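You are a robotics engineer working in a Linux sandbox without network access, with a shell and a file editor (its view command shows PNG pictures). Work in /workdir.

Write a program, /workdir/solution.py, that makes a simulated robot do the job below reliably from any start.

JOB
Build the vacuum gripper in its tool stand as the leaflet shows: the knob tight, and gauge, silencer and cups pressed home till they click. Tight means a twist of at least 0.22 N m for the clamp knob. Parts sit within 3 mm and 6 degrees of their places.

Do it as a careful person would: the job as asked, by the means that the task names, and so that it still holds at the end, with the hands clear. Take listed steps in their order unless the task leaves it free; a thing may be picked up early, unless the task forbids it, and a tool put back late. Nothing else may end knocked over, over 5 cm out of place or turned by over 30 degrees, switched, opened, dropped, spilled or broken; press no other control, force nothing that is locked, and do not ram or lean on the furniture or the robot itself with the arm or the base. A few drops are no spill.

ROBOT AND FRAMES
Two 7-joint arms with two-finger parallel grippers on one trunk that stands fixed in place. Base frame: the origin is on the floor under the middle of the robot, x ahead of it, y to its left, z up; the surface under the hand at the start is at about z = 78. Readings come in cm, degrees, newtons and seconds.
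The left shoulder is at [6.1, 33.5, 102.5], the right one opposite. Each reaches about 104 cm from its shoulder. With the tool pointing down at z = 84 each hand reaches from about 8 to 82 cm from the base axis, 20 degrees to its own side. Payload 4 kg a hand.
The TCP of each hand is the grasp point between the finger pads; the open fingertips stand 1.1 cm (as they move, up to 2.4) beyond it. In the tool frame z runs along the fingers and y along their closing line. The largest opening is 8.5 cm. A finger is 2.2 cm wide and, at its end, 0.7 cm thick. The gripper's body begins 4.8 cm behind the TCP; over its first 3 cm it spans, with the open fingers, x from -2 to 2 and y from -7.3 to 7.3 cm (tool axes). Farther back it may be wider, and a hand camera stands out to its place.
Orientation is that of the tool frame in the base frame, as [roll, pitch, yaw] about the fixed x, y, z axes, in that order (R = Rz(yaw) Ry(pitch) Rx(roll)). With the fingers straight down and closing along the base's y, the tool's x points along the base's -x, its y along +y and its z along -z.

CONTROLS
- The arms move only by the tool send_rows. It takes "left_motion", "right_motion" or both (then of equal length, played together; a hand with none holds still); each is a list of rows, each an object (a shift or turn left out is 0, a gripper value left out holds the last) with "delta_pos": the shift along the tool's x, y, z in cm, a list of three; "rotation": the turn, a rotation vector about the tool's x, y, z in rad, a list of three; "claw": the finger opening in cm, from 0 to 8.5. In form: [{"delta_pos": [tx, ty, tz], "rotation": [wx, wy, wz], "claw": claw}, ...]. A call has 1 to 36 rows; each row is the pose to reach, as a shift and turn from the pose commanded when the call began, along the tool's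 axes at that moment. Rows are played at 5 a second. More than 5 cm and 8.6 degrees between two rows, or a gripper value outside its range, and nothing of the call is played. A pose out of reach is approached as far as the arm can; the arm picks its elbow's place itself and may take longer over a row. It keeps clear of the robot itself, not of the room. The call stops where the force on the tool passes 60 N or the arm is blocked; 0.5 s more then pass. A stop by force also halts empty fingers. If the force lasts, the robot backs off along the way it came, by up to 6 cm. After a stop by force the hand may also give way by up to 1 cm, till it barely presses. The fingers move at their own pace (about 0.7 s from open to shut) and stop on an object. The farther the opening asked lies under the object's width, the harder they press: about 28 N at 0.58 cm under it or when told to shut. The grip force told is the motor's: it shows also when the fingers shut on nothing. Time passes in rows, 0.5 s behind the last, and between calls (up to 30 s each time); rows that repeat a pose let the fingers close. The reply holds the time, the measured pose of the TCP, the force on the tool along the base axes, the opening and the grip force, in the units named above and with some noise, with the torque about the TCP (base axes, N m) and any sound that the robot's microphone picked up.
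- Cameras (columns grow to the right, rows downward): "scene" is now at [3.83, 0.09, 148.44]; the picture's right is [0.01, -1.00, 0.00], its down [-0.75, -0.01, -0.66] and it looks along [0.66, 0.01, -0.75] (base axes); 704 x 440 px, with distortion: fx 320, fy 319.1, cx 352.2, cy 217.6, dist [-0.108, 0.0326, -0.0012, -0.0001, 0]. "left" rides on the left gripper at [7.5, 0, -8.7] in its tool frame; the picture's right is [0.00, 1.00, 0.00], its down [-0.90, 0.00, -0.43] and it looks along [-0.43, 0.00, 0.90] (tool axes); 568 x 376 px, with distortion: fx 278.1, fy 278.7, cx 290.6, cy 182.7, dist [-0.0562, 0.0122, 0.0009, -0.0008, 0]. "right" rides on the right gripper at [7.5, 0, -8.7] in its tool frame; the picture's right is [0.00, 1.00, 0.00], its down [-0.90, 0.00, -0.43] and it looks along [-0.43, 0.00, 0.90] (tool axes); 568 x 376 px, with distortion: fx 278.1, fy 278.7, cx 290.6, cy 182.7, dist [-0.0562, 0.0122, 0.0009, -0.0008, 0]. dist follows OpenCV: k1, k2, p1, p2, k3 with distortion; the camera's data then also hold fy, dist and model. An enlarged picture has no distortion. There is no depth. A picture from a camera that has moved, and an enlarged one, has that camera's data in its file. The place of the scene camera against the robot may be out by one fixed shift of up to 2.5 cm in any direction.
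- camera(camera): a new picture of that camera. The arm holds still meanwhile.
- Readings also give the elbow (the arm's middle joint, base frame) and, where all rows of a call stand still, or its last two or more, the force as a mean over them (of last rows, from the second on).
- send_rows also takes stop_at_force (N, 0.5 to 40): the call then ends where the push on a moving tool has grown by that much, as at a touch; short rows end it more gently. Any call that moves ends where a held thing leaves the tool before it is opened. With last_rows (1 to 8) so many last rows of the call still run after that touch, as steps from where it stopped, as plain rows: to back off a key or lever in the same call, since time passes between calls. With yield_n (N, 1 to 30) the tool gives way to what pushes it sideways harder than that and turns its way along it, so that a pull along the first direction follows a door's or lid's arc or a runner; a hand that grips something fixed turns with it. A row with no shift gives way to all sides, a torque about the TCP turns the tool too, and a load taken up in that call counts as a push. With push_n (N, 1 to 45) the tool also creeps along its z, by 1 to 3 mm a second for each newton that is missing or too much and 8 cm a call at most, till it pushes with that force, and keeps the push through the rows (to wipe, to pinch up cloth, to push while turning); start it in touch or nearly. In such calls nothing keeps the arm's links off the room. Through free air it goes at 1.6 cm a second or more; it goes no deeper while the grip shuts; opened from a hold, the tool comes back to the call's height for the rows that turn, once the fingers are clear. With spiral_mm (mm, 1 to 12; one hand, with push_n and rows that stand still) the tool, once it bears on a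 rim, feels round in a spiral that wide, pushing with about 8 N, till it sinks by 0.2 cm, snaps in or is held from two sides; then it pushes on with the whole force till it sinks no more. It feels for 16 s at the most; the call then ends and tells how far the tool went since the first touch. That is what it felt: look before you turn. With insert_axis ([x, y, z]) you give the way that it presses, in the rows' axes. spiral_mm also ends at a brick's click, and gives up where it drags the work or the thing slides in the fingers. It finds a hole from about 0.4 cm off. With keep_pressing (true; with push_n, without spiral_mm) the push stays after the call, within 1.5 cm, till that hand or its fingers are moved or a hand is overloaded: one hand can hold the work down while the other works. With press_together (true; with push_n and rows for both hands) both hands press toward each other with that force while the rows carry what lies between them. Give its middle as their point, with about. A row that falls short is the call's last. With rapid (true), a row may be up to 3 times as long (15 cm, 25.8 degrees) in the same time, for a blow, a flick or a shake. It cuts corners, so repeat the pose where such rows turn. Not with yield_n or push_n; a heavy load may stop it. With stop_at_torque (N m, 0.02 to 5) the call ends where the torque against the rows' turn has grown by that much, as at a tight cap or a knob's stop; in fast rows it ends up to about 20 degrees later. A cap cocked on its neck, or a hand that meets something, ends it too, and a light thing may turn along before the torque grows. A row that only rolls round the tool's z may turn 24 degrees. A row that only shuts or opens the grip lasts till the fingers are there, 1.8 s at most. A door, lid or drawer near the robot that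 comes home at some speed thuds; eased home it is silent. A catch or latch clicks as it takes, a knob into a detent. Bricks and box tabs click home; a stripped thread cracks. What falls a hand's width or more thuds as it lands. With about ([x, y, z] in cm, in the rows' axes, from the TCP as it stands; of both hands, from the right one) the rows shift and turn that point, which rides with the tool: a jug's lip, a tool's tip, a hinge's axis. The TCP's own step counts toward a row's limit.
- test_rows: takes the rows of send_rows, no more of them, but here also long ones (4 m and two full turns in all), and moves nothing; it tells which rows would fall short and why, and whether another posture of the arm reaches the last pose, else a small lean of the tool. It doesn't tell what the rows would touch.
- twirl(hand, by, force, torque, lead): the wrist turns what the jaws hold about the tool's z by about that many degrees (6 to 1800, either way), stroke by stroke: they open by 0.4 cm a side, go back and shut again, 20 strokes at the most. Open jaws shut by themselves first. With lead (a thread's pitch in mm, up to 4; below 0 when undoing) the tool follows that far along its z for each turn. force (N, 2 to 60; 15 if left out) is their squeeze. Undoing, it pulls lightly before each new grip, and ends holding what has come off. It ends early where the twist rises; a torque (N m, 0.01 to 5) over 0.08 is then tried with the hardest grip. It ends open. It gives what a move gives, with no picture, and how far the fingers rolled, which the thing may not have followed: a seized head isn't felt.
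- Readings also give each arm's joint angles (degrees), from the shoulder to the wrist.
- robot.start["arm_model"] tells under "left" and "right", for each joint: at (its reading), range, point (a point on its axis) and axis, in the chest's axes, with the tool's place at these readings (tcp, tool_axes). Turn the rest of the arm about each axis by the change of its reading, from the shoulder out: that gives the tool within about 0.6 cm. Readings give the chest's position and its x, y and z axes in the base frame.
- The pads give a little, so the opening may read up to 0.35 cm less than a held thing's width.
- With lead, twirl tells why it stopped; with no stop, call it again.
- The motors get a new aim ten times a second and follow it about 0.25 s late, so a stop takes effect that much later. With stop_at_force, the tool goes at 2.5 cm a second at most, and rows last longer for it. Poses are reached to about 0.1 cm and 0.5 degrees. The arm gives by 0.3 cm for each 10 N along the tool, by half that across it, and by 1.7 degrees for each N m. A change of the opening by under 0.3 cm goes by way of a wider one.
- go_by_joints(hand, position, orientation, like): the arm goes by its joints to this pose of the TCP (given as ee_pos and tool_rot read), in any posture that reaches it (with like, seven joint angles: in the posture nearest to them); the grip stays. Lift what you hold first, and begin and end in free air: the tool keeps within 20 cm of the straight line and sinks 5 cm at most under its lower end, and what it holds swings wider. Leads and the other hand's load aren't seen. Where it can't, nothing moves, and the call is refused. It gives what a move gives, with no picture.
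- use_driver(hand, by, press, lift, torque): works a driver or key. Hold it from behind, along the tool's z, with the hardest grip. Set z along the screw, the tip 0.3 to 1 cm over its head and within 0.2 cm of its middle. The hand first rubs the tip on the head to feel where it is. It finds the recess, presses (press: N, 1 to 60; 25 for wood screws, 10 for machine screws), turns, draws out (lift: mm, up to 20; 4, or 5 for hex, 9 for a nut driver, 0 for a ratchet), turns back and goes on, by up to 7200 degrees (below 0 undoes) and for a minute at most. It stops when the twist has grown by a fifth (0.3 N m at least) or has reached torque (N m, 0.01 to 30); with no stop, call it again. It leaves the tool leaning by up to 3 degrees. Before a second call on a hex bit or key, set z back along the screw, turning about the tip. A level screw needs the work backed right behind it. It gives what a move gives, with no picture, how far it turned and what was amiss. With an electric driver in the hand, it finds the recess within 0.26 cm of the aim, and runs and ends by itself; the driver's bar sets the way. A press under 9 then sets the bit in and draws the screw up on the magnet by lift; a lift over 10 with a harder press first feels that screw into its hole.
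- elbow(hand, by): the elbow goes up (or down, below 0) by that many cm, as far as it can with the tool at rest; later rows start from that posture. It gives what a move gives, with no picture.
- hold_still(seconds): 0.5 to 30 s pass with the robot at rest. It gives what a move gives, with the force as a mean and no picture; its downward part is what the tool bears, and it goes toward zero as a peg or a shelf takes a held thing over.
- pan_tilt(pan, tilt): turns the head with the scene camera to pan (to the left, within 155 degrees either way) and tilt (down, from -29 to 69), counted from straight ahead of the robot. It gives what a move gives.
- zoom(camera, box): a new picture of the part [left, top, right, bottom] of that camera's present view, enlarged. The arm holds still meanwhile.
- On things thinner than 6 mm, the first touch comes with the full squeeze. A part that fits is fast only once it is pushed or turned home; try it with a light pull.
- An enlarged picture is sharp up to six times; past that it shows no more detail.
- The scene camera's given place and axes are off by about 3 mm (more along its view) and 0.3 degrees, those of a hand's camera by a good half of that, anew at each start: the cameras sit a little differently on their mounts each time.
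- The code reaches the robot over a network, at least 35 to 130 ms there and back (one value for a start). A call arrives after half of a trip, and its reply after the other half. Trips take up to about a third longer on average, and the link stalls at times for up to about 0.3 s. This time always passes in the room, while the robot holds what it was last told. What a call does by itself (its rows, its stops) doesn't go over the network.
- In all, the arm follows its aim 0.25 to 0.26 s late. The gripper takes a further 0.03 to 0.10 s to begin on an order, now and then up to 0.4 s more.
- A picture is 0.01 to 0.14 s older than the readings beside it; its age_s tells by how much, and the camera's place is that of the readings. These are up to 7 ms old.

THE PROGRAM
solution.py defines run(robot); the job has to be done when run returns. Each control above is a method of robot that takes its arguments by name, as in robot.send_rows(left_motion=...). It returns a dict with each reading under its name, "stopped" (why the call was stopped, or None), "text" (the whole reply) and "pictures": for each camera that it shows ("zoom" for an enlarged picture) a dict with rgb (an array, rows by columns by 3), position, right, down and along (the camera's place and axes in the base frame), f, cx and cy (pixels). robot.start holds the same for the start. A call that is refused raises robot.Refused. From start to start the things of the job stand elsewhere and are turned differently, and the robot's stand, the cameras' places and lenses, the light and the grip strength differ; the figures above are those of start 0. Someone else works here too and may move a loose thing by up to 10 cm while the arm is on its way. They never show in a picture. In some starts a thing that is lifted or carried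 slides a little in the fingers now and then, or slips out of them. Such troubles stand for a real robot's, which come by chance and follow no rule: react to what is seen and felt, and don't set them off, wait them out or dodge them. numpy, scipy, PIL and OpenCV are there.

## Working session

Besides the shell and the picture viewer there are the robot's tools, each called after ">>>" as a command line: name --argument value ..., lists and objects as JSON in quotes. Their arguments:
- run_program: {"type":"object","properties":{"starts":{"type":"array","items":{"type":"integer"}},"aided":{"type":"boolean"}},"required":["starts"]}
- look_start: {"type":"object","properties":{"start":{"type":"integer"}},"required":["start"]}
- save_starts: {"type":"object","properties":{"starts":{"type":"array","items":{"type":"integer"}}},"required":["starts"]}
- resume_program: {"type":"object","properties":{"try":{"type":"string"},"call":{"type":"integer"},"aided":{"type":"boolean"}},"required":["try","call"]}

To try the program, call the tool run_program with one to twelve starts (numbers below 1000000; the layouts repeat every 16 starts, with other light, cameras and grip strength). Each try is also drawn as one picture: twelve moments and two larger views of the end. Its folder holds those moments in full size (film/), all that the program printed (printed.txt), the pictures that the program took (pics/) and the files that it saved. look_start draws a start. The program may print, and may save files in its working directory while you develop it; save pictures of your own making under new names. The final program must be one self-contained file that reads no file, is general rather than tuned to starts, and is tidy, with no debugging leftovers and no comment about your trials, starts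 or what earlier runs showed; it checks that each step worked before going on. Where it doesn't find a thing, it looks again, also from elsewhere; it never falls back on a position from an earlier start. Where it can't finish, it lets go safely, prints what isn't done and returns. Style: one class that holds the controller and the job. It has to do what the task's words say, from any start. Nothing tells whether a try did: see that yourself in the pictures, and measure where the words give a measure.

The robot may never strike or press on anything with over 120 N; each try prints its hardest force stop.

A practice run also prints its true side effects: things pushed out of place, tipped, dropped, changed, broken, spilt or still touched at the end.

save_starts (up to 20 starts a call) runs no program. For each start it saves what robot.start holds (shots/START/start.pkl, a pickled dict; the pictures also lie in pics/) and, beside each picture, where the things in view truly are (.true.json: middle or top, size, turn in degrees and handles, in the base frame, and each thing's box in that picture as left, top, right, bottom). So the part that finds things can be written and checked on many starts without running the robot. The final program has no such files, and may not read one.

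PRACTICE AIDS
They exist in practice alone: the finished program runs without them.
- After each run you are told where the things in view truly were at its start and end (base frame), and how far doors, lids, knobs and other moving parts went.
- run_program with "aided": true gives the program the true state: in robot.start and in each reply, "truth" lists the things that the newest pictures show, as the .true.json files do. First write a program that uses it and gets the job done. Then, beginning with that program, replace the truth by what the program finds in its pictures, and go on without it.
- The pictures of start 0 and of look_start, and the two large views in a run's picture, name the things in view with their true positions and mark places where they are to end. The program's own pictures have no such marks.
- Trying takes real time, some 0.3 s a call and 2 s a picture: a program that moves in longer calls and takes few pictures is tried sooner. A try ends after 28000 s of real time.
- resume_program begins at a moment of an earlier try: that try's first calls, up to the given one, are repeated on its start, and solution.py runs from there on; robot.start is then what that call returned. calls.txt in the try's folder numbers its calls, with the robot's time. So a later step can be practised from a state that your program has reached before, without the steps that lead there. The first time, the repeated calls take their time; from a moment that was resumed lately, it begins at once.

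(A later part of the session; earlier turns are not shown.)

```bash
cd /workdir/dev; cat p6_class.py | tail -n +421
```

```text
    def roughness(self, points):
        """From 0, where the scans show plain table at these points, to 1."""
        shares = [1.0]
        for view in [station.views[0] for station in self.stations]:
            if in_sight(view, points, []).all():
                colours = sample(view.image, project(view, points)[None])[0] * view.balance
                odd = np.abs(np.log((colours + 5) / (np.median(colours[:, 1]) * TABLE_COLOUR + 5))).max(1) > 0.22
                shares.append(min(10 * odd.mean(), 1))
        return min(shares)

    def crowding(self, tools, width, place, thing, points):
        """The cost of how near the open hand comes to things, at the tool poses, with the thing at this place."""
        model, base = hand_model(round(width + PLAY, 1)), carry(place, thing.model.corners)[:, 2].min()
        points = points[points[:, 2] > base + 0.1]
        low, tall = points[points[:, 2] < self.floor + 12], points[points[:, 2] >= self.floor + 12]
        room = min(min(gap(model, tool, low, 1.2), gap(model, tool, tall, 2.7) - 1.5) for tool in tools)
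        room = min(room, gap(model, tools[0], carry(place, thing.model.skin), 1) * 3,
                   3 * (carry(tools[0], model.corners)[:, 2].min() - base + 0.4))
        return 5 * ramp(1.2 - room) ** 2 + 40 * ramp(0.3 - room) + 10 * (room < 0.1)

    def distrust(self, tools):
        """The cost of tool poses that are like one which has failed before."""
        cost = np.zeros(tools.shape[:-2])
        for failed in self.failed_poses:
            change = inverse(failed) @ tools
            cost += 12 * ((np.linalg.norm(change[..., :2, 3], axis=-1) < 3) & (change[..., 0, 0] > 0.93))
        return cost

    def best_plan(self, hand, takes, goals, bound=np.inf):
        """The cheapest pair of a grasp of one thing and a goal for this hand, if it costs less than the bound."""
        thing = takes[0].thing
        costs = np.array([take.cost for take in takes])
        if not hand.load:
            tools = np.array([take.tool for take in takes])
            turn = np.abs(posture(hand, tools).roll - self.reading(hand, 'joint angles')[6])
            costs = costs + strain(hand, tools, 1.5) + self.distrust(tools) + 3 * hand.parked + 0.005 * turn
        takes, costs = [take for take, cost in zip(takes, costs) if cost < bound], costs[costs < bound]
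        if not takes:
            return None
        puts = np.array([goal.pose for goal in goals]) @ inverse(np.array([take.grip for take in takes]))[:, None]
        costs = costs[:, None] + strain(hand, puts, goals[0].rise) + self.distrust(puts) + [g.cost for g in goals]
        if goals[0].seat:
            costs[[not take.hold.final or (thing.part.kind == 'knob' and take.grip[2, 2] > -0.998)
                   for take in takes]] = np.inf
        points, at_take, at_put, best = self.obstacles(thing), {}, {}, None
        for i, j in zip(*np.unravel_index(np.argsort(costs, axis=None), costs.shape)):
            if costs[i, j] >= bound - 0.3:
                break
            take, goal, put, key = takes[i], goals[j], puts[i, j], puts[i, j].round(1).tobytes()
            if i not in at_take:
                at_take[i] = 0 if hand.load else self.crowding(
                    [take.tool, take.tool @ pose((0, 0, -4))], take.hold.width, thing.pose, thing, points)
            if costs[i, j] + at_take[i] < bound:
                if key not in at_put:
                    at_put[key] = self.crowding([put, put @ pose((0, 0, -4))], take.hold.width, goal.pose, thing, points)
                if costs[i, j] + at_take[i] + at_put[key] < bound:
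                    bound = costs[i, j] + at_take[i] + at_put[key]
                    best = Bag(hand=hand, take=take, goal=goal, cost=bound)
        return best

    def plan(self, things, hands):
        """The best way to bring one of the things to a seat, or else to a place where it is easier to take."""
        best = Bag(cost=120, hand=None)
        offers = [(thing, [hands[0].load] if hands[0].load else grasps(thing)) for thing in things]
        for direct in (True, False):
            for thing, takes in offers:
                if direct or best.cost > 20:
                    goals = self.seat_goals(thing) if direct else self.table_goals(thing)
                    for goal in goals:
                        goal.cost += 40 * ramp(1.2 - thing.score) + (0 if direct else 6 + 15 * thing.moves)
                    for hand in hands:
                        best = self.best_plan(hand, takes, goals, best.cost) or best
        if not best.hand:
            raise RuntimeError(f'no way was found to move the {things[0].part.name}')
        return best

    # ---- handling

    def hover(self, hand, take):
        self.travel(hand, within_reach(hand, take.tool @ pose((0, 0, -7)), take.tool[:3, 3]), take.hold.width + PLAY)

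    def pick(self, hand, take):
        """Closes the fingers on the thing."""
        name, width = take.thing.part.name, take.hold.width
        self.hover(hand, take)
        above = hand.aim
        blocked = self.move(hand, take.tool, 0.6, stop_at_force=5)
        blocked = blocked and np.linalg.norm(self.tool(hand)[:3, 3] - take.tool[:3, 3]) > 0.3
        if not blocked:
            miss = inverse(self.tool(hand)) @ take.tool
            self.set_fingers(hand, 0)
            if -0.45 < self.reading(hand, 'width') - width < 0.25:
                take.grip = pose(miss[:3, 3] * [1, 0, 1], turn_of(miss) * [0, 1, 0]) @ take.grip
                hand.load, take.thing.fast = take, False
                return
            self.set_fingers(hand, width + PLAY)
        self.failed_poses.append(take.tool)
        self.move(hand, above, 2)
        raise RuntimeError(f'the hand was stopped above the {name}' if blocked else f'the {name} was not gripped')

    def release(self, hand):
        """Opens the fingers and draws them back."""
        load, hand.load = hand.load, None
        load.thing.pose = self.tool(hand) @ load.grip
        self.set_fingers(hand, max(load.hold.width + PLAY, float(self.reading(hand, 'width'))))
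        back = [within_reach(hand, hand.aim @ pose((0, 0, -d)), load.thing.pose[:3, 3]) for d in (3, 7)]
        self.play(hand, between(hand.aim, back[0], 1) + between(*back, 2) + back[1:])

    def bring(self, hand, goal):
        """Carries the load over its goal and measures both again. Gives the goal, which is chosen anew if
        the load has slid in the fingers."""
        load = hand.load
        self.move(hand, shifted(hand.aim, 1.5 * UP), 0.5, stop_at_force=12)
        for _ in range(3):
            self.trail.append(goal.pose[:2, 3])
            self.travel(hand, shifted(goal.pose @ inverse(load.grip), goal.rise * UP))
            before, middle = load.grip, carry(self.tool(hand) @ load.grip, load.thing.model.middle)
            view = self.look(hand, middle - goal.rise / 2 * UP, max(load.thing.model.radius + 1, 5))
            self.measure_grip(hand, view)
            if goal.seat:
                self.measure_host(goal.seat, [view])
                goal.pose = self.seat_pose(goal.seat) @ goal.turn
            slide = before @ inverse(load.grip)
            if np.linalg.norm(slide[:3, 3]) < 0.6 and np.linalg.norm(turn_of(slide)) < 4:
                return goal
            goal = self.plan([load.thing], [hand]).goal
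        raise RuntimeError(f'the {load.thing.part.name} keeps sliding in the fingers')

    def set_down(self, hand, goal):
        thing = hand.load.thing
        self.move(hand, shifted(goal.pose @ inverse(hand.load.grip), -1.0 * UP), 0.3, stop_at_force=4)
        self.release(hand)
        thing.moves += 1

    def insert(self, hand, goal):
        """Lets the load down into its seat, feeling for the way if it meets a rim. Tells whether it is home."""
        def home():
            if part.clicks:
                return 'snap' in self.heard and height() < 0.4
            return height() < 0.3 + THREAD_TRAVEL * (part.kind == 'knob')

        def height():
            return self.tool(hand)[2, 3] - seated[2, 3]

        part, seated = hand.load.thing.part, goal.pose @ inverse(hand.load.grip)
        down = (-UP @ seated[:3, :3]).tolist()
        if height() > part.entry + 0.6:
            self.move(hand, shifted(seated, (part.entry + 0.4) * UP), 1.0, stop_at_force=8)
        self.heard = ''
        self.move(hand, shifted(seated, -0.6 * UP), 0.3, stop_at_force=8)
        for feel in ({}, {'spiral_mm': 3}):
            if not home():
                self.play(hand, [hand.aim] * 4, push_n=9, insert_axis=down, **feel)
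            if not home():
                self.move(hand, shifted(self.tool(hand), -(height() + 0.6) * UP), 0.3, stop_at_force=8)
        return home()

    def tighten(self, hand, seat):
        """Turns the knob down its stud till the twist rises."""
        load = hand.load
        hand.load = None
        try:
            for _ in range(6):
                reply = self.ask('twirl', hand=hand.name, by=800, force=15, torque=TIGHT, lead=10 * THREAD_PITCH)
                self.resync(hand)
                if 'torque' in (reply['stopped'] or ''):
                    return True
                tool = hand_pose(self.seat_pose(seat)[:3, 3], hand_terms(hand.aim)[3])
                self.move(hand, shifted(tool, load.grip[2, 3] * UP), 0.5, stop_at_force=8)
            return False
        finally:
            hand.load = load
            load.grip = inverse(self.tool(hand)) @ self.seat_pose(seat)

    def claim(self, thing):
        """Counts the thing as built in if it sits in an open seat, and is fast there if it has to be."""
        part = thing.part
        for seat in self.open_seats(part) if thing.fast or not (part.clicks or part.kind == 'knob') else ():
            place = self.seat_pose(seat)
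            error = inverse(place) @ thing.pose
            turn = 0 if part.turns is ANY_TURN else min((wrap(heading(error) - t) for t in part.turns), key=abs)
            low = abs(error[2, 3]) < (0.5 if thing.fast else 0.25)
            if low and np.hypot(*error[:2, 3]) < 0.3 and tilt_of(error) < 5 and abs(turn) < 5:
                thing.pose = place @ pose((*error[:2, 3], 0), (0, 0, turn))
                thing.seat, thing.score, seat.thing, self.built[part.kind] = seat, np.inf, thing, thing
                self.lookouts = list(LOOKOUTS)
                print(f'The {part.name} is in its place.')
                return True
        return False

    def approach(self, part):
        """Goes over the handiest of the sighted parts and measures it. A sighting that cannot be borne out
        is dropped, and doubted from then on."""
        self.search(part)
        things, absent = self.loose(part), False
        try:
            plan = self.plan(things, self.hands)
            things = [plan.take.thing]
            self.hover(plan.hand, plan.take)
            absent = not self.measure(plan.hand, things[0])
            if absent:
                raise RuntimeError(f'the {part.name} is not where it was seen')
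            return things[0]
        finally:
            self.trail = [thing.pose[:2, 3] for thing in things]
            for thing in things:
                if absent or thing.score <= SURE:
                    self.mirages.append((part, carry(thing.pose, thing.model.middle)))
                    self.forget(thing)

    def install(self, part):
        """Brings one part of this kind to a seat, or a step nearer to that."""
        self.let_go()
        thing = self.approach(part)
        if self.claim(thing):
            return
        plan = self.plan([thing], self.hands)
        hand, goal = plan.hand, plan.goal
        self.pick(hand, plan.take)
        for again in range(3):
            if again or not goal.begun:
                goal = self.bring(hand, goal)
            if not goal.seat:
                self.set_down(hand, goal)
                return
            if self.insert(hand, goal):
                break
        else:
            raise RuntimeError(f'the {part.name} does not go in')
        thing.fast = part.kind != 'knob' or self.tighten(hand, goal.seat)
        self.release(hand)
        thing.pose = goal.pose
        if not (self.measure(hand, thing) and self.claim(thing)):
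            raise RuntimeError(f'the {part.name} is not seen in its place')

    def let_go(self):
        """Sets down on bare table whatever a hand still holds."""
        for hand in self.hands:
            if hand.load:
                plan = self.best_plan(hand, [hand.load], self.table_goals(hand.load.thing))
                if plan:
                    self.travel(hand, shifted(plan.goal.pose @ inverse(hand.load.grip), 4 * UP))
                    self.trail.append(plan.goal.pose[:2, 3])
                self.move(hand, shifted(hand.aim, (self.floor - hand.aim[2, 3]) * UP), 0.4, stop_at_force=4)
                self.release(hand)

    def recover(self, part):
        """Frees the hands and looks again at the places where the last step has been. A part that is not
        seen there may have fallen into the seat under it."""
        self.let_go()
        seen, last = [], self.trail[-1]
        for at in self.trail[::-1] + [np.mean(self.trail, 0)]:
            if not seen or (self.missing(part) and np.linalg.norm(np.array(seen) - at, axis=1).min() > 8):
                self.seek(part, self.scan(self.nearer_hand(at), *at))
                seen.append(at)
        for seat in self.open_seats(part):
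            guess = thing_of(part, self.seat_pose(seat), SURE)
            if self.missing(part) and np.linalg.norm(guess.pose[:2, 3] - last) < 4 and self.doubt(guess) < 0.3:
                self.things.insert(0, guess)

    def attempt(self, step, *arguments):
        """Runs the step and tells whether it worked out."""
        try:
            step(*arguments)
        except RuntimeError as error:
            print(f'Trouble: {error}.')
            return False
        return True

    def build(self):
        self.survey()
        for part in LEAFLET:
            for _ in range(2 * len(part.seats) + 10):
                if self.open_seats(part) and not self.attempt(self.install, part):
                    self.attempt(self.recover, part)
            if self.open_seats(part):
                raise RuntimeError(f'the {part.name} could not be put in')

    def run(self):
        self.attempt(self.build)
        self.attempt(self.let_go)
        for hand in self.hands:
            self.attempt(self.park, hand)
        missing = [seat.part.name for seat in self.seats if not seat.thing]
        print(f'Not done: {", ".join(missing)}.' if missing else 'The vacuum gripper is built.')


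def run(robot):
    GripperBuilder(robot).run()
```

```bash
cd /workdir/dev; cat p3_fit.py p4_stereo.py p4b_find.py
```

```text
# ------------------------------------------------------------------------------------ pictures


def view_of(picture):
    """A picture without distortion, with its camera and its colour gradients."""
    axes = Rotation.from_matrix(np.c_[picture['right'], picture['down'], picture['along']])
    image = cv2.GaussianBlur(picture['rgb'].astype(np.float32), (0, 0), 0.8)
    slopes = [cv2.Scharr(image, -1, 1, 0) / 32, cv2.Scharr(image, -1, 0, 1) / 32]
    return Bag(pose=pose(picture['position'], axes.as_rotvec(degrees=True)), f=picture['f'], image=image,
               centre=np.array([picture['cx'], picture['cy']]), size=np.array(image.shape[1::-1]), slopes=slopes,
               grain=1.5 * float(np.median(np.linalg.norm(slopes[0][::4, ::4], axis=2))), blockers=[], tints={})


def project(view, points):
    local = carry(inverse(view.pose), points)
    return view.centre + view.f * local[..., :2] / np.maximum(local[..., 2:], 0.1)


def sample(image, pixels):
    """The image's values at an (n, m, 2) array of pixels; 0 outside of it."""
    return cv2.remap(image, pixels.astype(np.float32), None, cv2.INTER_LINEAR)


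def in_sight(view, points, blockers):
    """Which points are in the picture and behind none of the blockers, given as (model, pose)."""
    pixels = project(view, points)
    seen = ((pixels > 4) & (pixels < view.size - 5)).all(1)
    for model, place in [*view.blockers, *blockers]:
        back = inverse(place)
        eye, local = carry(back, view.pose[:3, 3]), carry(back, points)
        rays = unit(local - eye)
        near = seen & (np.linalg.norm(np.cross(rays, model.middle - eye), axis=1) < model.radius + 0.1)
        if near.any():
            seen[near] = ~hidden(model, eye, local[near], 0.0)
    return seen


def visible_edges(model, place, view, blockers):
    edges = edges_from(model, carry(inverse(place), view.pose[:3, 3]))
    return edges[in_sight(view, carry(place, edges[:, :3]), blockers)]


def match_edges(edges, place, view, reach):
    """Seeks each edge point within reach (cm) across its edge. Gives the offsets found (cm), their
    weights, and the direction in space along which each offset lies."""
    points = carry(place, edges[:, :3])
    tangents = edges[:, 3:6] @ place[:3, :3].T
    pixels = project(view, points)
    along = project(view, points + 0.01 * tangents) - pixels
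    across = unit(along) @ np.array([[0, 1], [-1, 0]])
    local = carry(inverse(view.pose), points)
    scale = view.f / local[:, 2]
    span = max(reach * scale.mean(), 1.6)
    steps = np.arange(-np.ceil(2 * span) - 1, np.ceil(2 * span) + 2) / 2
    slopes = [sample(image, pixels[:, None] + steps[:, None] * across[:, None]) for image in view.slopes]
    a, b = across[:, :1, None], across[:, 1:, None]
    strength = np.linalg.norm(slopes[0] * a + slopes[1] * b, axis=2)
    aslant = np.linalg.norm(slopes[1] * a - slopes[0] * b, axis=2)
    low, mid, high = strength[:, :-2], strength[:, 1:-1], strength[:, 2:]
    clear = np.maximum(mid - 1.5 * aslant[:, 1:-1] - view.grain, 0)
    merit = (mid >= low) * (mid > high) * clear / (clear + 4)
    rows = np.arange(len(edges))
    best = (merit * np.exp(-(steps[1:-1] / span) ** 2)).argmax(1)
    low, mid, high = low[rows, best], mid[rows, best], high[rows, best]
    offset = steps[best + 1] + 0.25 * (high - low) / np.maximum(2 * mid - low - high, 1e-6)
    ways = np.c_[across, -(across * local[:, :2]).sum(1) / local[:, 2]] @ view.pose[:3, :3].T
    length = edges[:, 6] * np.linalg.norm(along, axis=1) / (0.01 * scale)
    return Bag(points=points, ways=ways, offset=offset / scale, merit=merit[rows, best], length=length,
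               span=span / scale.mean(), pixel=1 / scale.mean())


def equations(match, about):
    """Weighted linear equations of the match for a small shift and turn (radians) in the frame about."""
    ways = match.ways @ about[:3, :3]
    rows = np.c_[ways, np.cross(carry(inverse(about), match.points), ways)]
    trust = match.merit * match.length / (1 + (match.offset / (0.35 * match.span)) ** 2) ** 2
    weight = np.sqrt(trust) / (0.004 + 0.5 * match.pixel)
    return rows * weight[:, None], match.offset * weight


def agreement(model, place, views, blockers=(), within=0.015):
    """The share of the visible edges' length that the pictures show where the model has it."""
    edges = [visible_edges(model, place, view, blockers) for view in views]
    matches = [match_edges(e, place, view, 2 * within) for e, view in zip(edges, views) if len(e)]
    found = sum(m.length @ (np.minimum(m.merit * 3, 1) * (np.abs(m.offset) < within + m.pixel)) for m in matches)
    return found / max(sum(m.length.sum() for m in matches), 3.0)


def fit(model, place, views, slack, blockers=(), reach=0.3, axes=None):
    """Moves the model till its edges lie on the pictures' edges; gives its pose and the agreement. slack
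    holds how far the given pose may be off: three shifts and three turns about the model's middle, along
    the model's own axes unless others are given."""
    centre = pose(model.middle, (0, 0, 0) if axes is None else turn_of(inverse(place) @ axes))
    stiffness = 1 / np.r_[slack[:3], np.radians(slack[3:])]
    first = place
    for level in np.geomspace(reach, 0.03, 4):
        edges = [visible_edges(model, place, view, blockers) for view in views]
        for _ in range(3):
            matches = [match_edges(e, place, v, level) for e, v in zip(edges, views) if len(e)]
            back = inverse(place @ centre) @ first @ centre
            system = [equations(m, place @ centre) for m in matches]
            system.append((np.diag(stiffness), stiffness * np.r_[back[:3, 3], np.radians(turn_of(back))]))
            step = np.linalg.lstsq(*[np.concatenate(s) for s in zip(*system)], rcond=None)[0]
            place = place @ centre @ pose(step[:3], np.degrees(step[3:])) @ inverse(centre)
    return place, agreement(model, place, views, blockers)


def fit_mount(model, place, views, rise):
    """Fits a level thing's pose, whose height may be off by rise, and the camera's mount on the hand
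    together, from views at several hand poses."""
    stiffness = 1 / np.r_[5, 5, rise, np.radians([0.01, 0.01, 20]), 0.15, 0.15, 0.3, np.radians([0.2, 0.2, 0.2])]
    first, mount = place, MOUNT
    for level in np.repeat(np.geomspace(0.6, 0.04, 6), 3):
        system = []
        for view in views:
            view.pose = view.tool @ mount
            edges = visible_edges(model, place, view, [])
            if len(edges):
                match = match_edges(edges, place, view, level)
                rows, offsets = equations(match, place)
                system.append((np.c_[rows, -equations(match, view.pose)[0]], offsets))
        backs = inverse(place) @ first, inverse(mount) @ MOUNT
        back = np.concatenate([np.r_[b[:3, 3], np.radians(turn_of(b))] for b in backs])
        system.append((np.diag(stiffness), stiffness * back))
        step = np.linalg.lstsq(*[np.concatenate(s) for s in zip(*system)], rcond=None)[0]
        place, mount = place @ pose(step[:3], np.degrees(step[3:6])), mount @ pose(step[6:9], np.degrees(step[9:]))
    return place, mount


def rays_of(view, pixels):
    """The directions in which the camera sees these pixels."""
    return np.concatenate([(pixels - view.centre) / view.f, np.ones_like(pixels[..., :1])], -1) @ view.pose[:3, :3].T


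def on_level(view, pixels, z):
    """The points at height z that the camera sees at these pixels."""
    rays = rays_of(view, np.asarray(pixels, float))
    return view.pose[:3, 3] + rays * ((z - view.pose[2, 3]) / np.minimum(rays[..., 2], -0.1))[..., None]


def free_pixels(view):
    """1 where the view shows no part of the hand and is not at its border, else 0."""
    coarse = np.stack(np.meshgrid(*[np.arange(0, s, 4.0) for s in view.size]), -1)
    (model, tool), = view.blockers
    eye = carry(inverse(tool), view.pose[:3, 3])
    covered = hidden(model, eye, eye + 30 * rays_of(view, coarse.reshape(-1, 2)) @ tool[:3, :3], 0.3)
    free = cv2.resize(1 - covered.reshape(coarse.shape[:2]).astype(np.float32), tuple(view.size)) > 0.99
    return cv2.erode(free.astype(np.float32), np.ones((5, 5)), borderValue=0)


def relief(first, others, floor):
    """Points in space on the edges that the first view shows, found by sweeping a level plane upward
    till the other views agree with it."""
    def smooth(image):
        return cv2.GaussianBlur(image, (0, 0), 2.0)

    def detail(view):
        log = np.log(view.image + 20)
        fine = log - cv2.GaussianBlur(log, (0, 0), 2.5)
        return np.dstack([fine / np.sqrt(smooth((fine ** 2).sum(2)) + 0.01 ** 2)[..., None], view.free])

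    own, details = detail(first), [detail(view) for view in others]
    above = first.pose[2, 3] - floor
    base = max(np.linalg.norm(view.pose[:3, 3] - first.pose[:3, 3]) for view in others)
    heights = first.pose[2, 3] - 1 / np.arange(1 / (above + 1.5), 1 / (0.5 * above), 1 / (first.f * base))
    box = np.array([[0, 0], [1, 0], [1, 0.5], [0, 0.5]]) * first.size
    textured = (smooth((own[..., :3] ** 2).sum(2)) > 0.7) & (first.free > 0)
    textured &= cv2.Canny(*[np.int16(16 * s) for s in first.slopes], 16 * (2 + first.grain), 16 * (3 + first.grain)) > 0
    costs = np.ones((len(heights), textured.sum()), np.float32)
    for cost, z in zip(costs, heights):
        total, count = 0.1, 0.1
        for view, image in zip(others, details):
            warp = cv2.getPerspectiveTransform(*np.float32([project(view, on_level(first, box, z)), box]))
            error = cv2.warpPerspective(image, warp, tuple(first.size)) - own
            valid = error[..., 3][textured] > -0.01
            total += valid * smooth(cv2.transform(error * error, np.ones((1, 4))))[textured]
            count += valid
        cost[:] = np.where(count > 2, total / count, 1 if z > floor + 7 else total / count + 0.05)
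    best = costs[1:-1].argmin(0) + 1
    low, mid, high = [np.take_along_axis(costs, (best + i)[None], 0)[0] for i in (-1, 0, 1)]
    rival = np.where(np.abs(np.arange(len(heights))[:, None] - best) > 3, costs, 9).min(0)
    z = np.interp(best + (low - high) / np.maximum(2 * (low + high - 2 * mid), 1e-6), np.arange(len(heights)), heights)
    sure = (mid < 0.28) & (rival > 2 * mid + 0.05)
    points = on_level(first, np.argwhere(textured)[sure, ::-1], z[sure])
    return points[cKDTree(points).query_ball_point(points, 0.6, return_length=True) > 3]


# Ranges of hue, saturation and brightness, for a picture in which the table looks like TABLE_COLOUR.
TABLE_COLOUR = np.array([1.17, 1.0, 0.8])
TINTS = {'dark': ((-60, 0, 0), (300, 0.24, 135)), 'blue': ((190, 0.3, 40), (235, 1, 400)),
         'orange': ((11, 0.45, 90), (28, 1, 400)), 'red': ((-15, 0.3, 60), (12, 1, 400)),
         'green': ((118, 0.25, 40), (170, 1, 400)), 'brass': ((27, 0.43, 50), (58, 1, 400)),
         'white': ((-60, 0, 120), (300, 0.2, 400)), 'steel': ((-60, 0, 90), (300, 0.2, 400))}
GRID, LEVELS = 1 / 7, np.arange(0.5, 4.6, 0.5)


def tint(view, colour):
    """1 where the view has this colour, else 0."""
    if colour not in view.tints:
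        hsv = cv2.cvtColor(view.image * view.balance, cv2.COLOR_RGB2HSV)
        hsv[..., 0] = (hsv[..., 0] + 60) % 360 - 60
        view.tints[colour] = (cv2.inRange(hsv, *np.array(TINTS[colour], float)) > 0).astype(np.float32)
    return view.tints[colour]


def colour_share(model, place, views, coats, blockers=(), behind=0):
    """The share of the visible spots of these coats of the model that have their colour in the views.
    Blockers count up to so far behind the spots."""
    hits = [np.zeros(1)]
    for view in views:
        for colour, spots in coats:
            points = carry(place, spots[~hidden(model, carry(inverse(place), view.pose[:3, 3]), spots)])
            points = points[in_sight(view, points + behind * unit(points - view.pose[:3, 3]), blockers)]
            if len(points):
                hits.append(sample(tint(view, colour), project(view, points)[None])[0])
    return float(np.concatenate(hits).mean())


def spill(part, place, views):
    """The share of a bright part's colour, in and around its outline, that lies outside of the outline."""
    if part.colour in ('dark', 'white', 'steel'):
        return 0.0
    steps, outside, total = np.linspace(-1, 1, 31) * (part.model.radius + 1.2), 0.0, 1.0
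    for view in views:
        points = carry(place, part.model.middle) + corners(steps, steps, (0,)) @ view.pose[:3, :3].T
        eye, local = carry(inverse(place), view.pose[:3, 3]), carry(inverse(place), points)
        coloured = sample(tint(view, part.colour), project(view, points)[None])[0]
        outside += coloured[~hidden(part.model, eye, 2 * local - eye, 0.2)].sum()
        total += coloured.sum()
    return outside / total


def from_above(chart, view, image, z):
    """The view's image of the plane at height z, drawn on the chart's grid."""
    pixels = np.array([[0, 0], [1, 0], [1, 0.5], [0, 0.5]]) * view.size
    cells = (on_level(view, pixels, z)[:, :2] - chart.origin) / GRID
    return cv2.warpPerspective(image, cv2.getPerspectiveTransform(*np.float32([pixels, cells])), chart.size)


def chart_of(views, points, floor):
    """A map of the table around the raised points. For each of several heights it holds how the edges
    run that the views show there, as cosine and sine of the doubled angle."""
    origin = points[:, :2].min(0) - 16
    size = tuple(((points[:, :2].max(0) + 16 - origin) / GRID).astype(int))
    chart = Bag(origin=origin, size=size, views=views, floor=floor, lines=[])
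    empty = np.ones(size[::-1], np.uint8)
    empty[tuple(((points[:, :2] - origin) / GRID).astype(int).T[::-1])] = 0
    chart.away = cv2.distanceTransform(empty, cv2.DIST_L2, 3) * GRID
    for z in floor + LEVELS:
        total, count = 0, 0.3
        for view in views:
            image, free = from_above(chart, view, view.image, z), from_above(chart, view, view.free, z) > 0.99
            dx, dy = cv2.Scharr(image, -1, 1, 0) / 32, cv2.Scharr(image, -1, 0, 1) / 32
            xx, yy, xy = [cv2.transform(p, np.ones((1, 3))) for p in (dx * dx, dy * dy, dx * dy)]
            total += np.dstack([xx - yy, 2 * xy]) * (free / (xx + yy + (4 + view.grain) ** 2))[..., None]
            count += free.astype(np.float32)[..., None]
        chart.lines.append(cv2.GaussianBlur(total / count, (0, 0), 0.7))
    chart.lines = np.array(chart.lines).reshape(-1, 2)
    return chart


def resting(model, turn):
    """The model's pose when, turned like this, it lies on the plane z = 0 with its middle over the origin."""
    place = pose(turn=turn)
    return shifted(place, -np.r_[carry(place, model.middle)[:2], carry(place, model.corners)[:, 2].min()])


def spread(items, count, weights=None):
    """So many of the items, evenly picked."""
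    sums = np.cumsum(np.ones(len(items)) if weights is None else weights)
    return items[np.searchsorted(sums, (np.arange(count) + 0.5) * sums[-1] / count)]


def proposals(chart, part, rest, yaws):
    """Where on the chart the part might lie in this resting pose, as (merit, pose), the best first."""
    model, (width, height) = part.model, chart.size
    eye = carry(inverse(rest), 100 * UP)
    edges = edges_from(model, eye)
    along = edges[:, 3:6] @ rest[:3, :3].T
    along = spread(np.c_[carry(rest, edges[:, :3]), along], 90, edges[:, 6] * np.hypot(*along[:, :2].T))
    level = np.abs(along[:, 2:3] + 0.2 - LEVELS).argmin(1) * width * height
    spots = np.vstack([points for colour, points in model.coats if colour == part.colour])
    spots = spread(carry(rest, spots[~hidden(model, eye, spots)]), 20)
    z = chart.floor + 0.2 + spots[:, 2].mean()
    colour = sum(from_above(chart, v, tint(v, part.colour) * v.free, z) for v in chart.views)
    colour /= sum(from_above(chart, v, v.free, z) for v in chart.views) + 0.1
    gate = (cv2.GaussianBlur(colour, (0, 0), 0.8 / GRID) > 0.15) & (chart.away < 0.3 * model.radius + 1.2)
    if len(yaws) > 1:
        gate[1::2] = gate[:, 1::2] = False
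    cells, merits, turns = np.flatnonzero(gate), np.zeros(width * height), np.zeros(width * height)
    for yaw in yaws:
        turn = spin(yaw)
        steps = [np.rint(carry(turn, p)[:, :2] / GRID).astype(int) @ [1, width] for p in (along[:, :3], spots)]
        share = colour.ravel()[cells[:, None] + steps[1]].mean(1)
        kept, share = cells[share > 0.25], share[share > 0.25]
        doubled = 2 * (np.arctan2(along[:, 4], along[:, 3]) + np.radians(yaw))
        wanted = -np.c_[np.cos(doubled), np.sin(doubled)].astype(np.float32) / len(doubled)
        merit = np.tensordot(chart.lines[kept[:, None] + steps[0] + level], wanted) * np.minimum(0.4 + share, 1)
        better = merit > merits[kept]
        merits[kept[better]], turns[kept[better]] = merit[better], yaw
    peaks = np.flatnonzero((merits > 0.2) & (merits == cv2.dilate(merits.reshape(height, -1), np.ones((13, 13))).ravel()))
    return [(merits[i], pose((*(chart.origin + GRID * np.array([i % width, i // width])), chart.floor + 0.2),
                             (0, 0, turns[i])) @ rest) for i in peaks[np.argsort(-merits[peaks])]]


def thing_of(part, place, score):
    """A part on the map. fast: it was felt to go home; moves: how often it was set down again."""
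    return Bag(part=part, model=part.model, pose=place, score=score, seat=None, fast=False, moves=0)


def sightings(chart, part, least):
    """Where the chart's views show this kind of part with at least this score."""
    found = []
    for turn in part.rests:
        level = turn[0] % 180 == 0 and turn[1] % 180 == 0
        if part.model.radius > 5:
            yaws = range(0, 360 if part.kind == 'stand' else 180, 4)
        else:
            yaws = [0] if level else range(0, 360, 12)
        slack = (0.5, 0.5, 0.3, 1, 1, 3) if level else (0.5, 0.5, 0.05, 4, 4, 10)
        for merit, place in proposals(chart, part, resting(part.model, turn), yaws)[:len(part.seats) + 2]:
            place, match = fit(part.model, place, chart.views, slack, axes=np.eye(4))
            score = merit + match - ramp(0.5 - colour_share(part.model, place, chart.views, part.model.coats))
            score -= min(ramp(spill(part, place, chart.views) - 0.1), 0.4) * (score > least)
            if score > least:
                found.append(thing_of(part, place, score))
    return found


def around(model, place):
    """Poses near this one; those of a lying part also end for end."""
    middle, steps = pose(carry(place, model.skin.mean(0))), (0, -0.4, 0.4, -0.8, 0.8)
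    yaws = (0, -12, 12, -24, 24, 180, 168, 192) if tilt_of(place) > 20 else (0, -5, 5) if model.radius > 5 else (0,)
    return [shifted(middle @ spin(yaw) @ inverse(middle) @ place, shift)
            for yaw in yaws for shift in corners(steps, steps, steps[:3])]


def locate(part, place, views, blockers):
    """Measures a part's pose in close views, from a rough one; gives the pose and the agreement."""
    def refined(start):
        fits = [fit(model, start, views, free, blockers, 0.4)]
        if tilt_of(start) < 20:
            fits.append(fit(model, upright(start, start[2, 3]), views, level, blockers, 0.5))
            fits.append(fit(model, fits[1][0], views, free, blockers, 0.25))
        found, match = max(fits, key=lambda f: f[1] + 0.05 * (tilt_of(f[0]) < 0.3))
        if part.facings:
            slack = level if tilt_of(found) < 0.3 else free
            return fit(model, max((found @ spin(a) for a in part.facings), key=facing), views, slack, blockers, 0.15)
        return found, match

    def facing(candidate):
        return (agreement(model, candidate, views, blockers, 0.06 if model.marks else 0.03)
                + colour_share(model, candidate, views, model.marks, blockers))

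    model, level, free = part.model, (1, 1, 0.5, 0.01, 0.01, 8), (1, 1, 0.5, 8, 8, 8)
    first = refined(place)
    if first[1] > 0.75:
        return first
    starts = sorted(around(model, place), key=lambda start: -agreement(model, start, views, blockers, 0.13))
    others = [(found, match) for found, match in map(refined, starts[:6]) if match > first[1] + 0.1
              and np.linalg.norm((carry(found, model.skin) - carry(place, model.skin)).mean(0)) < 1.5]
    return max(others + [first], key=lambda f: f[1])
```

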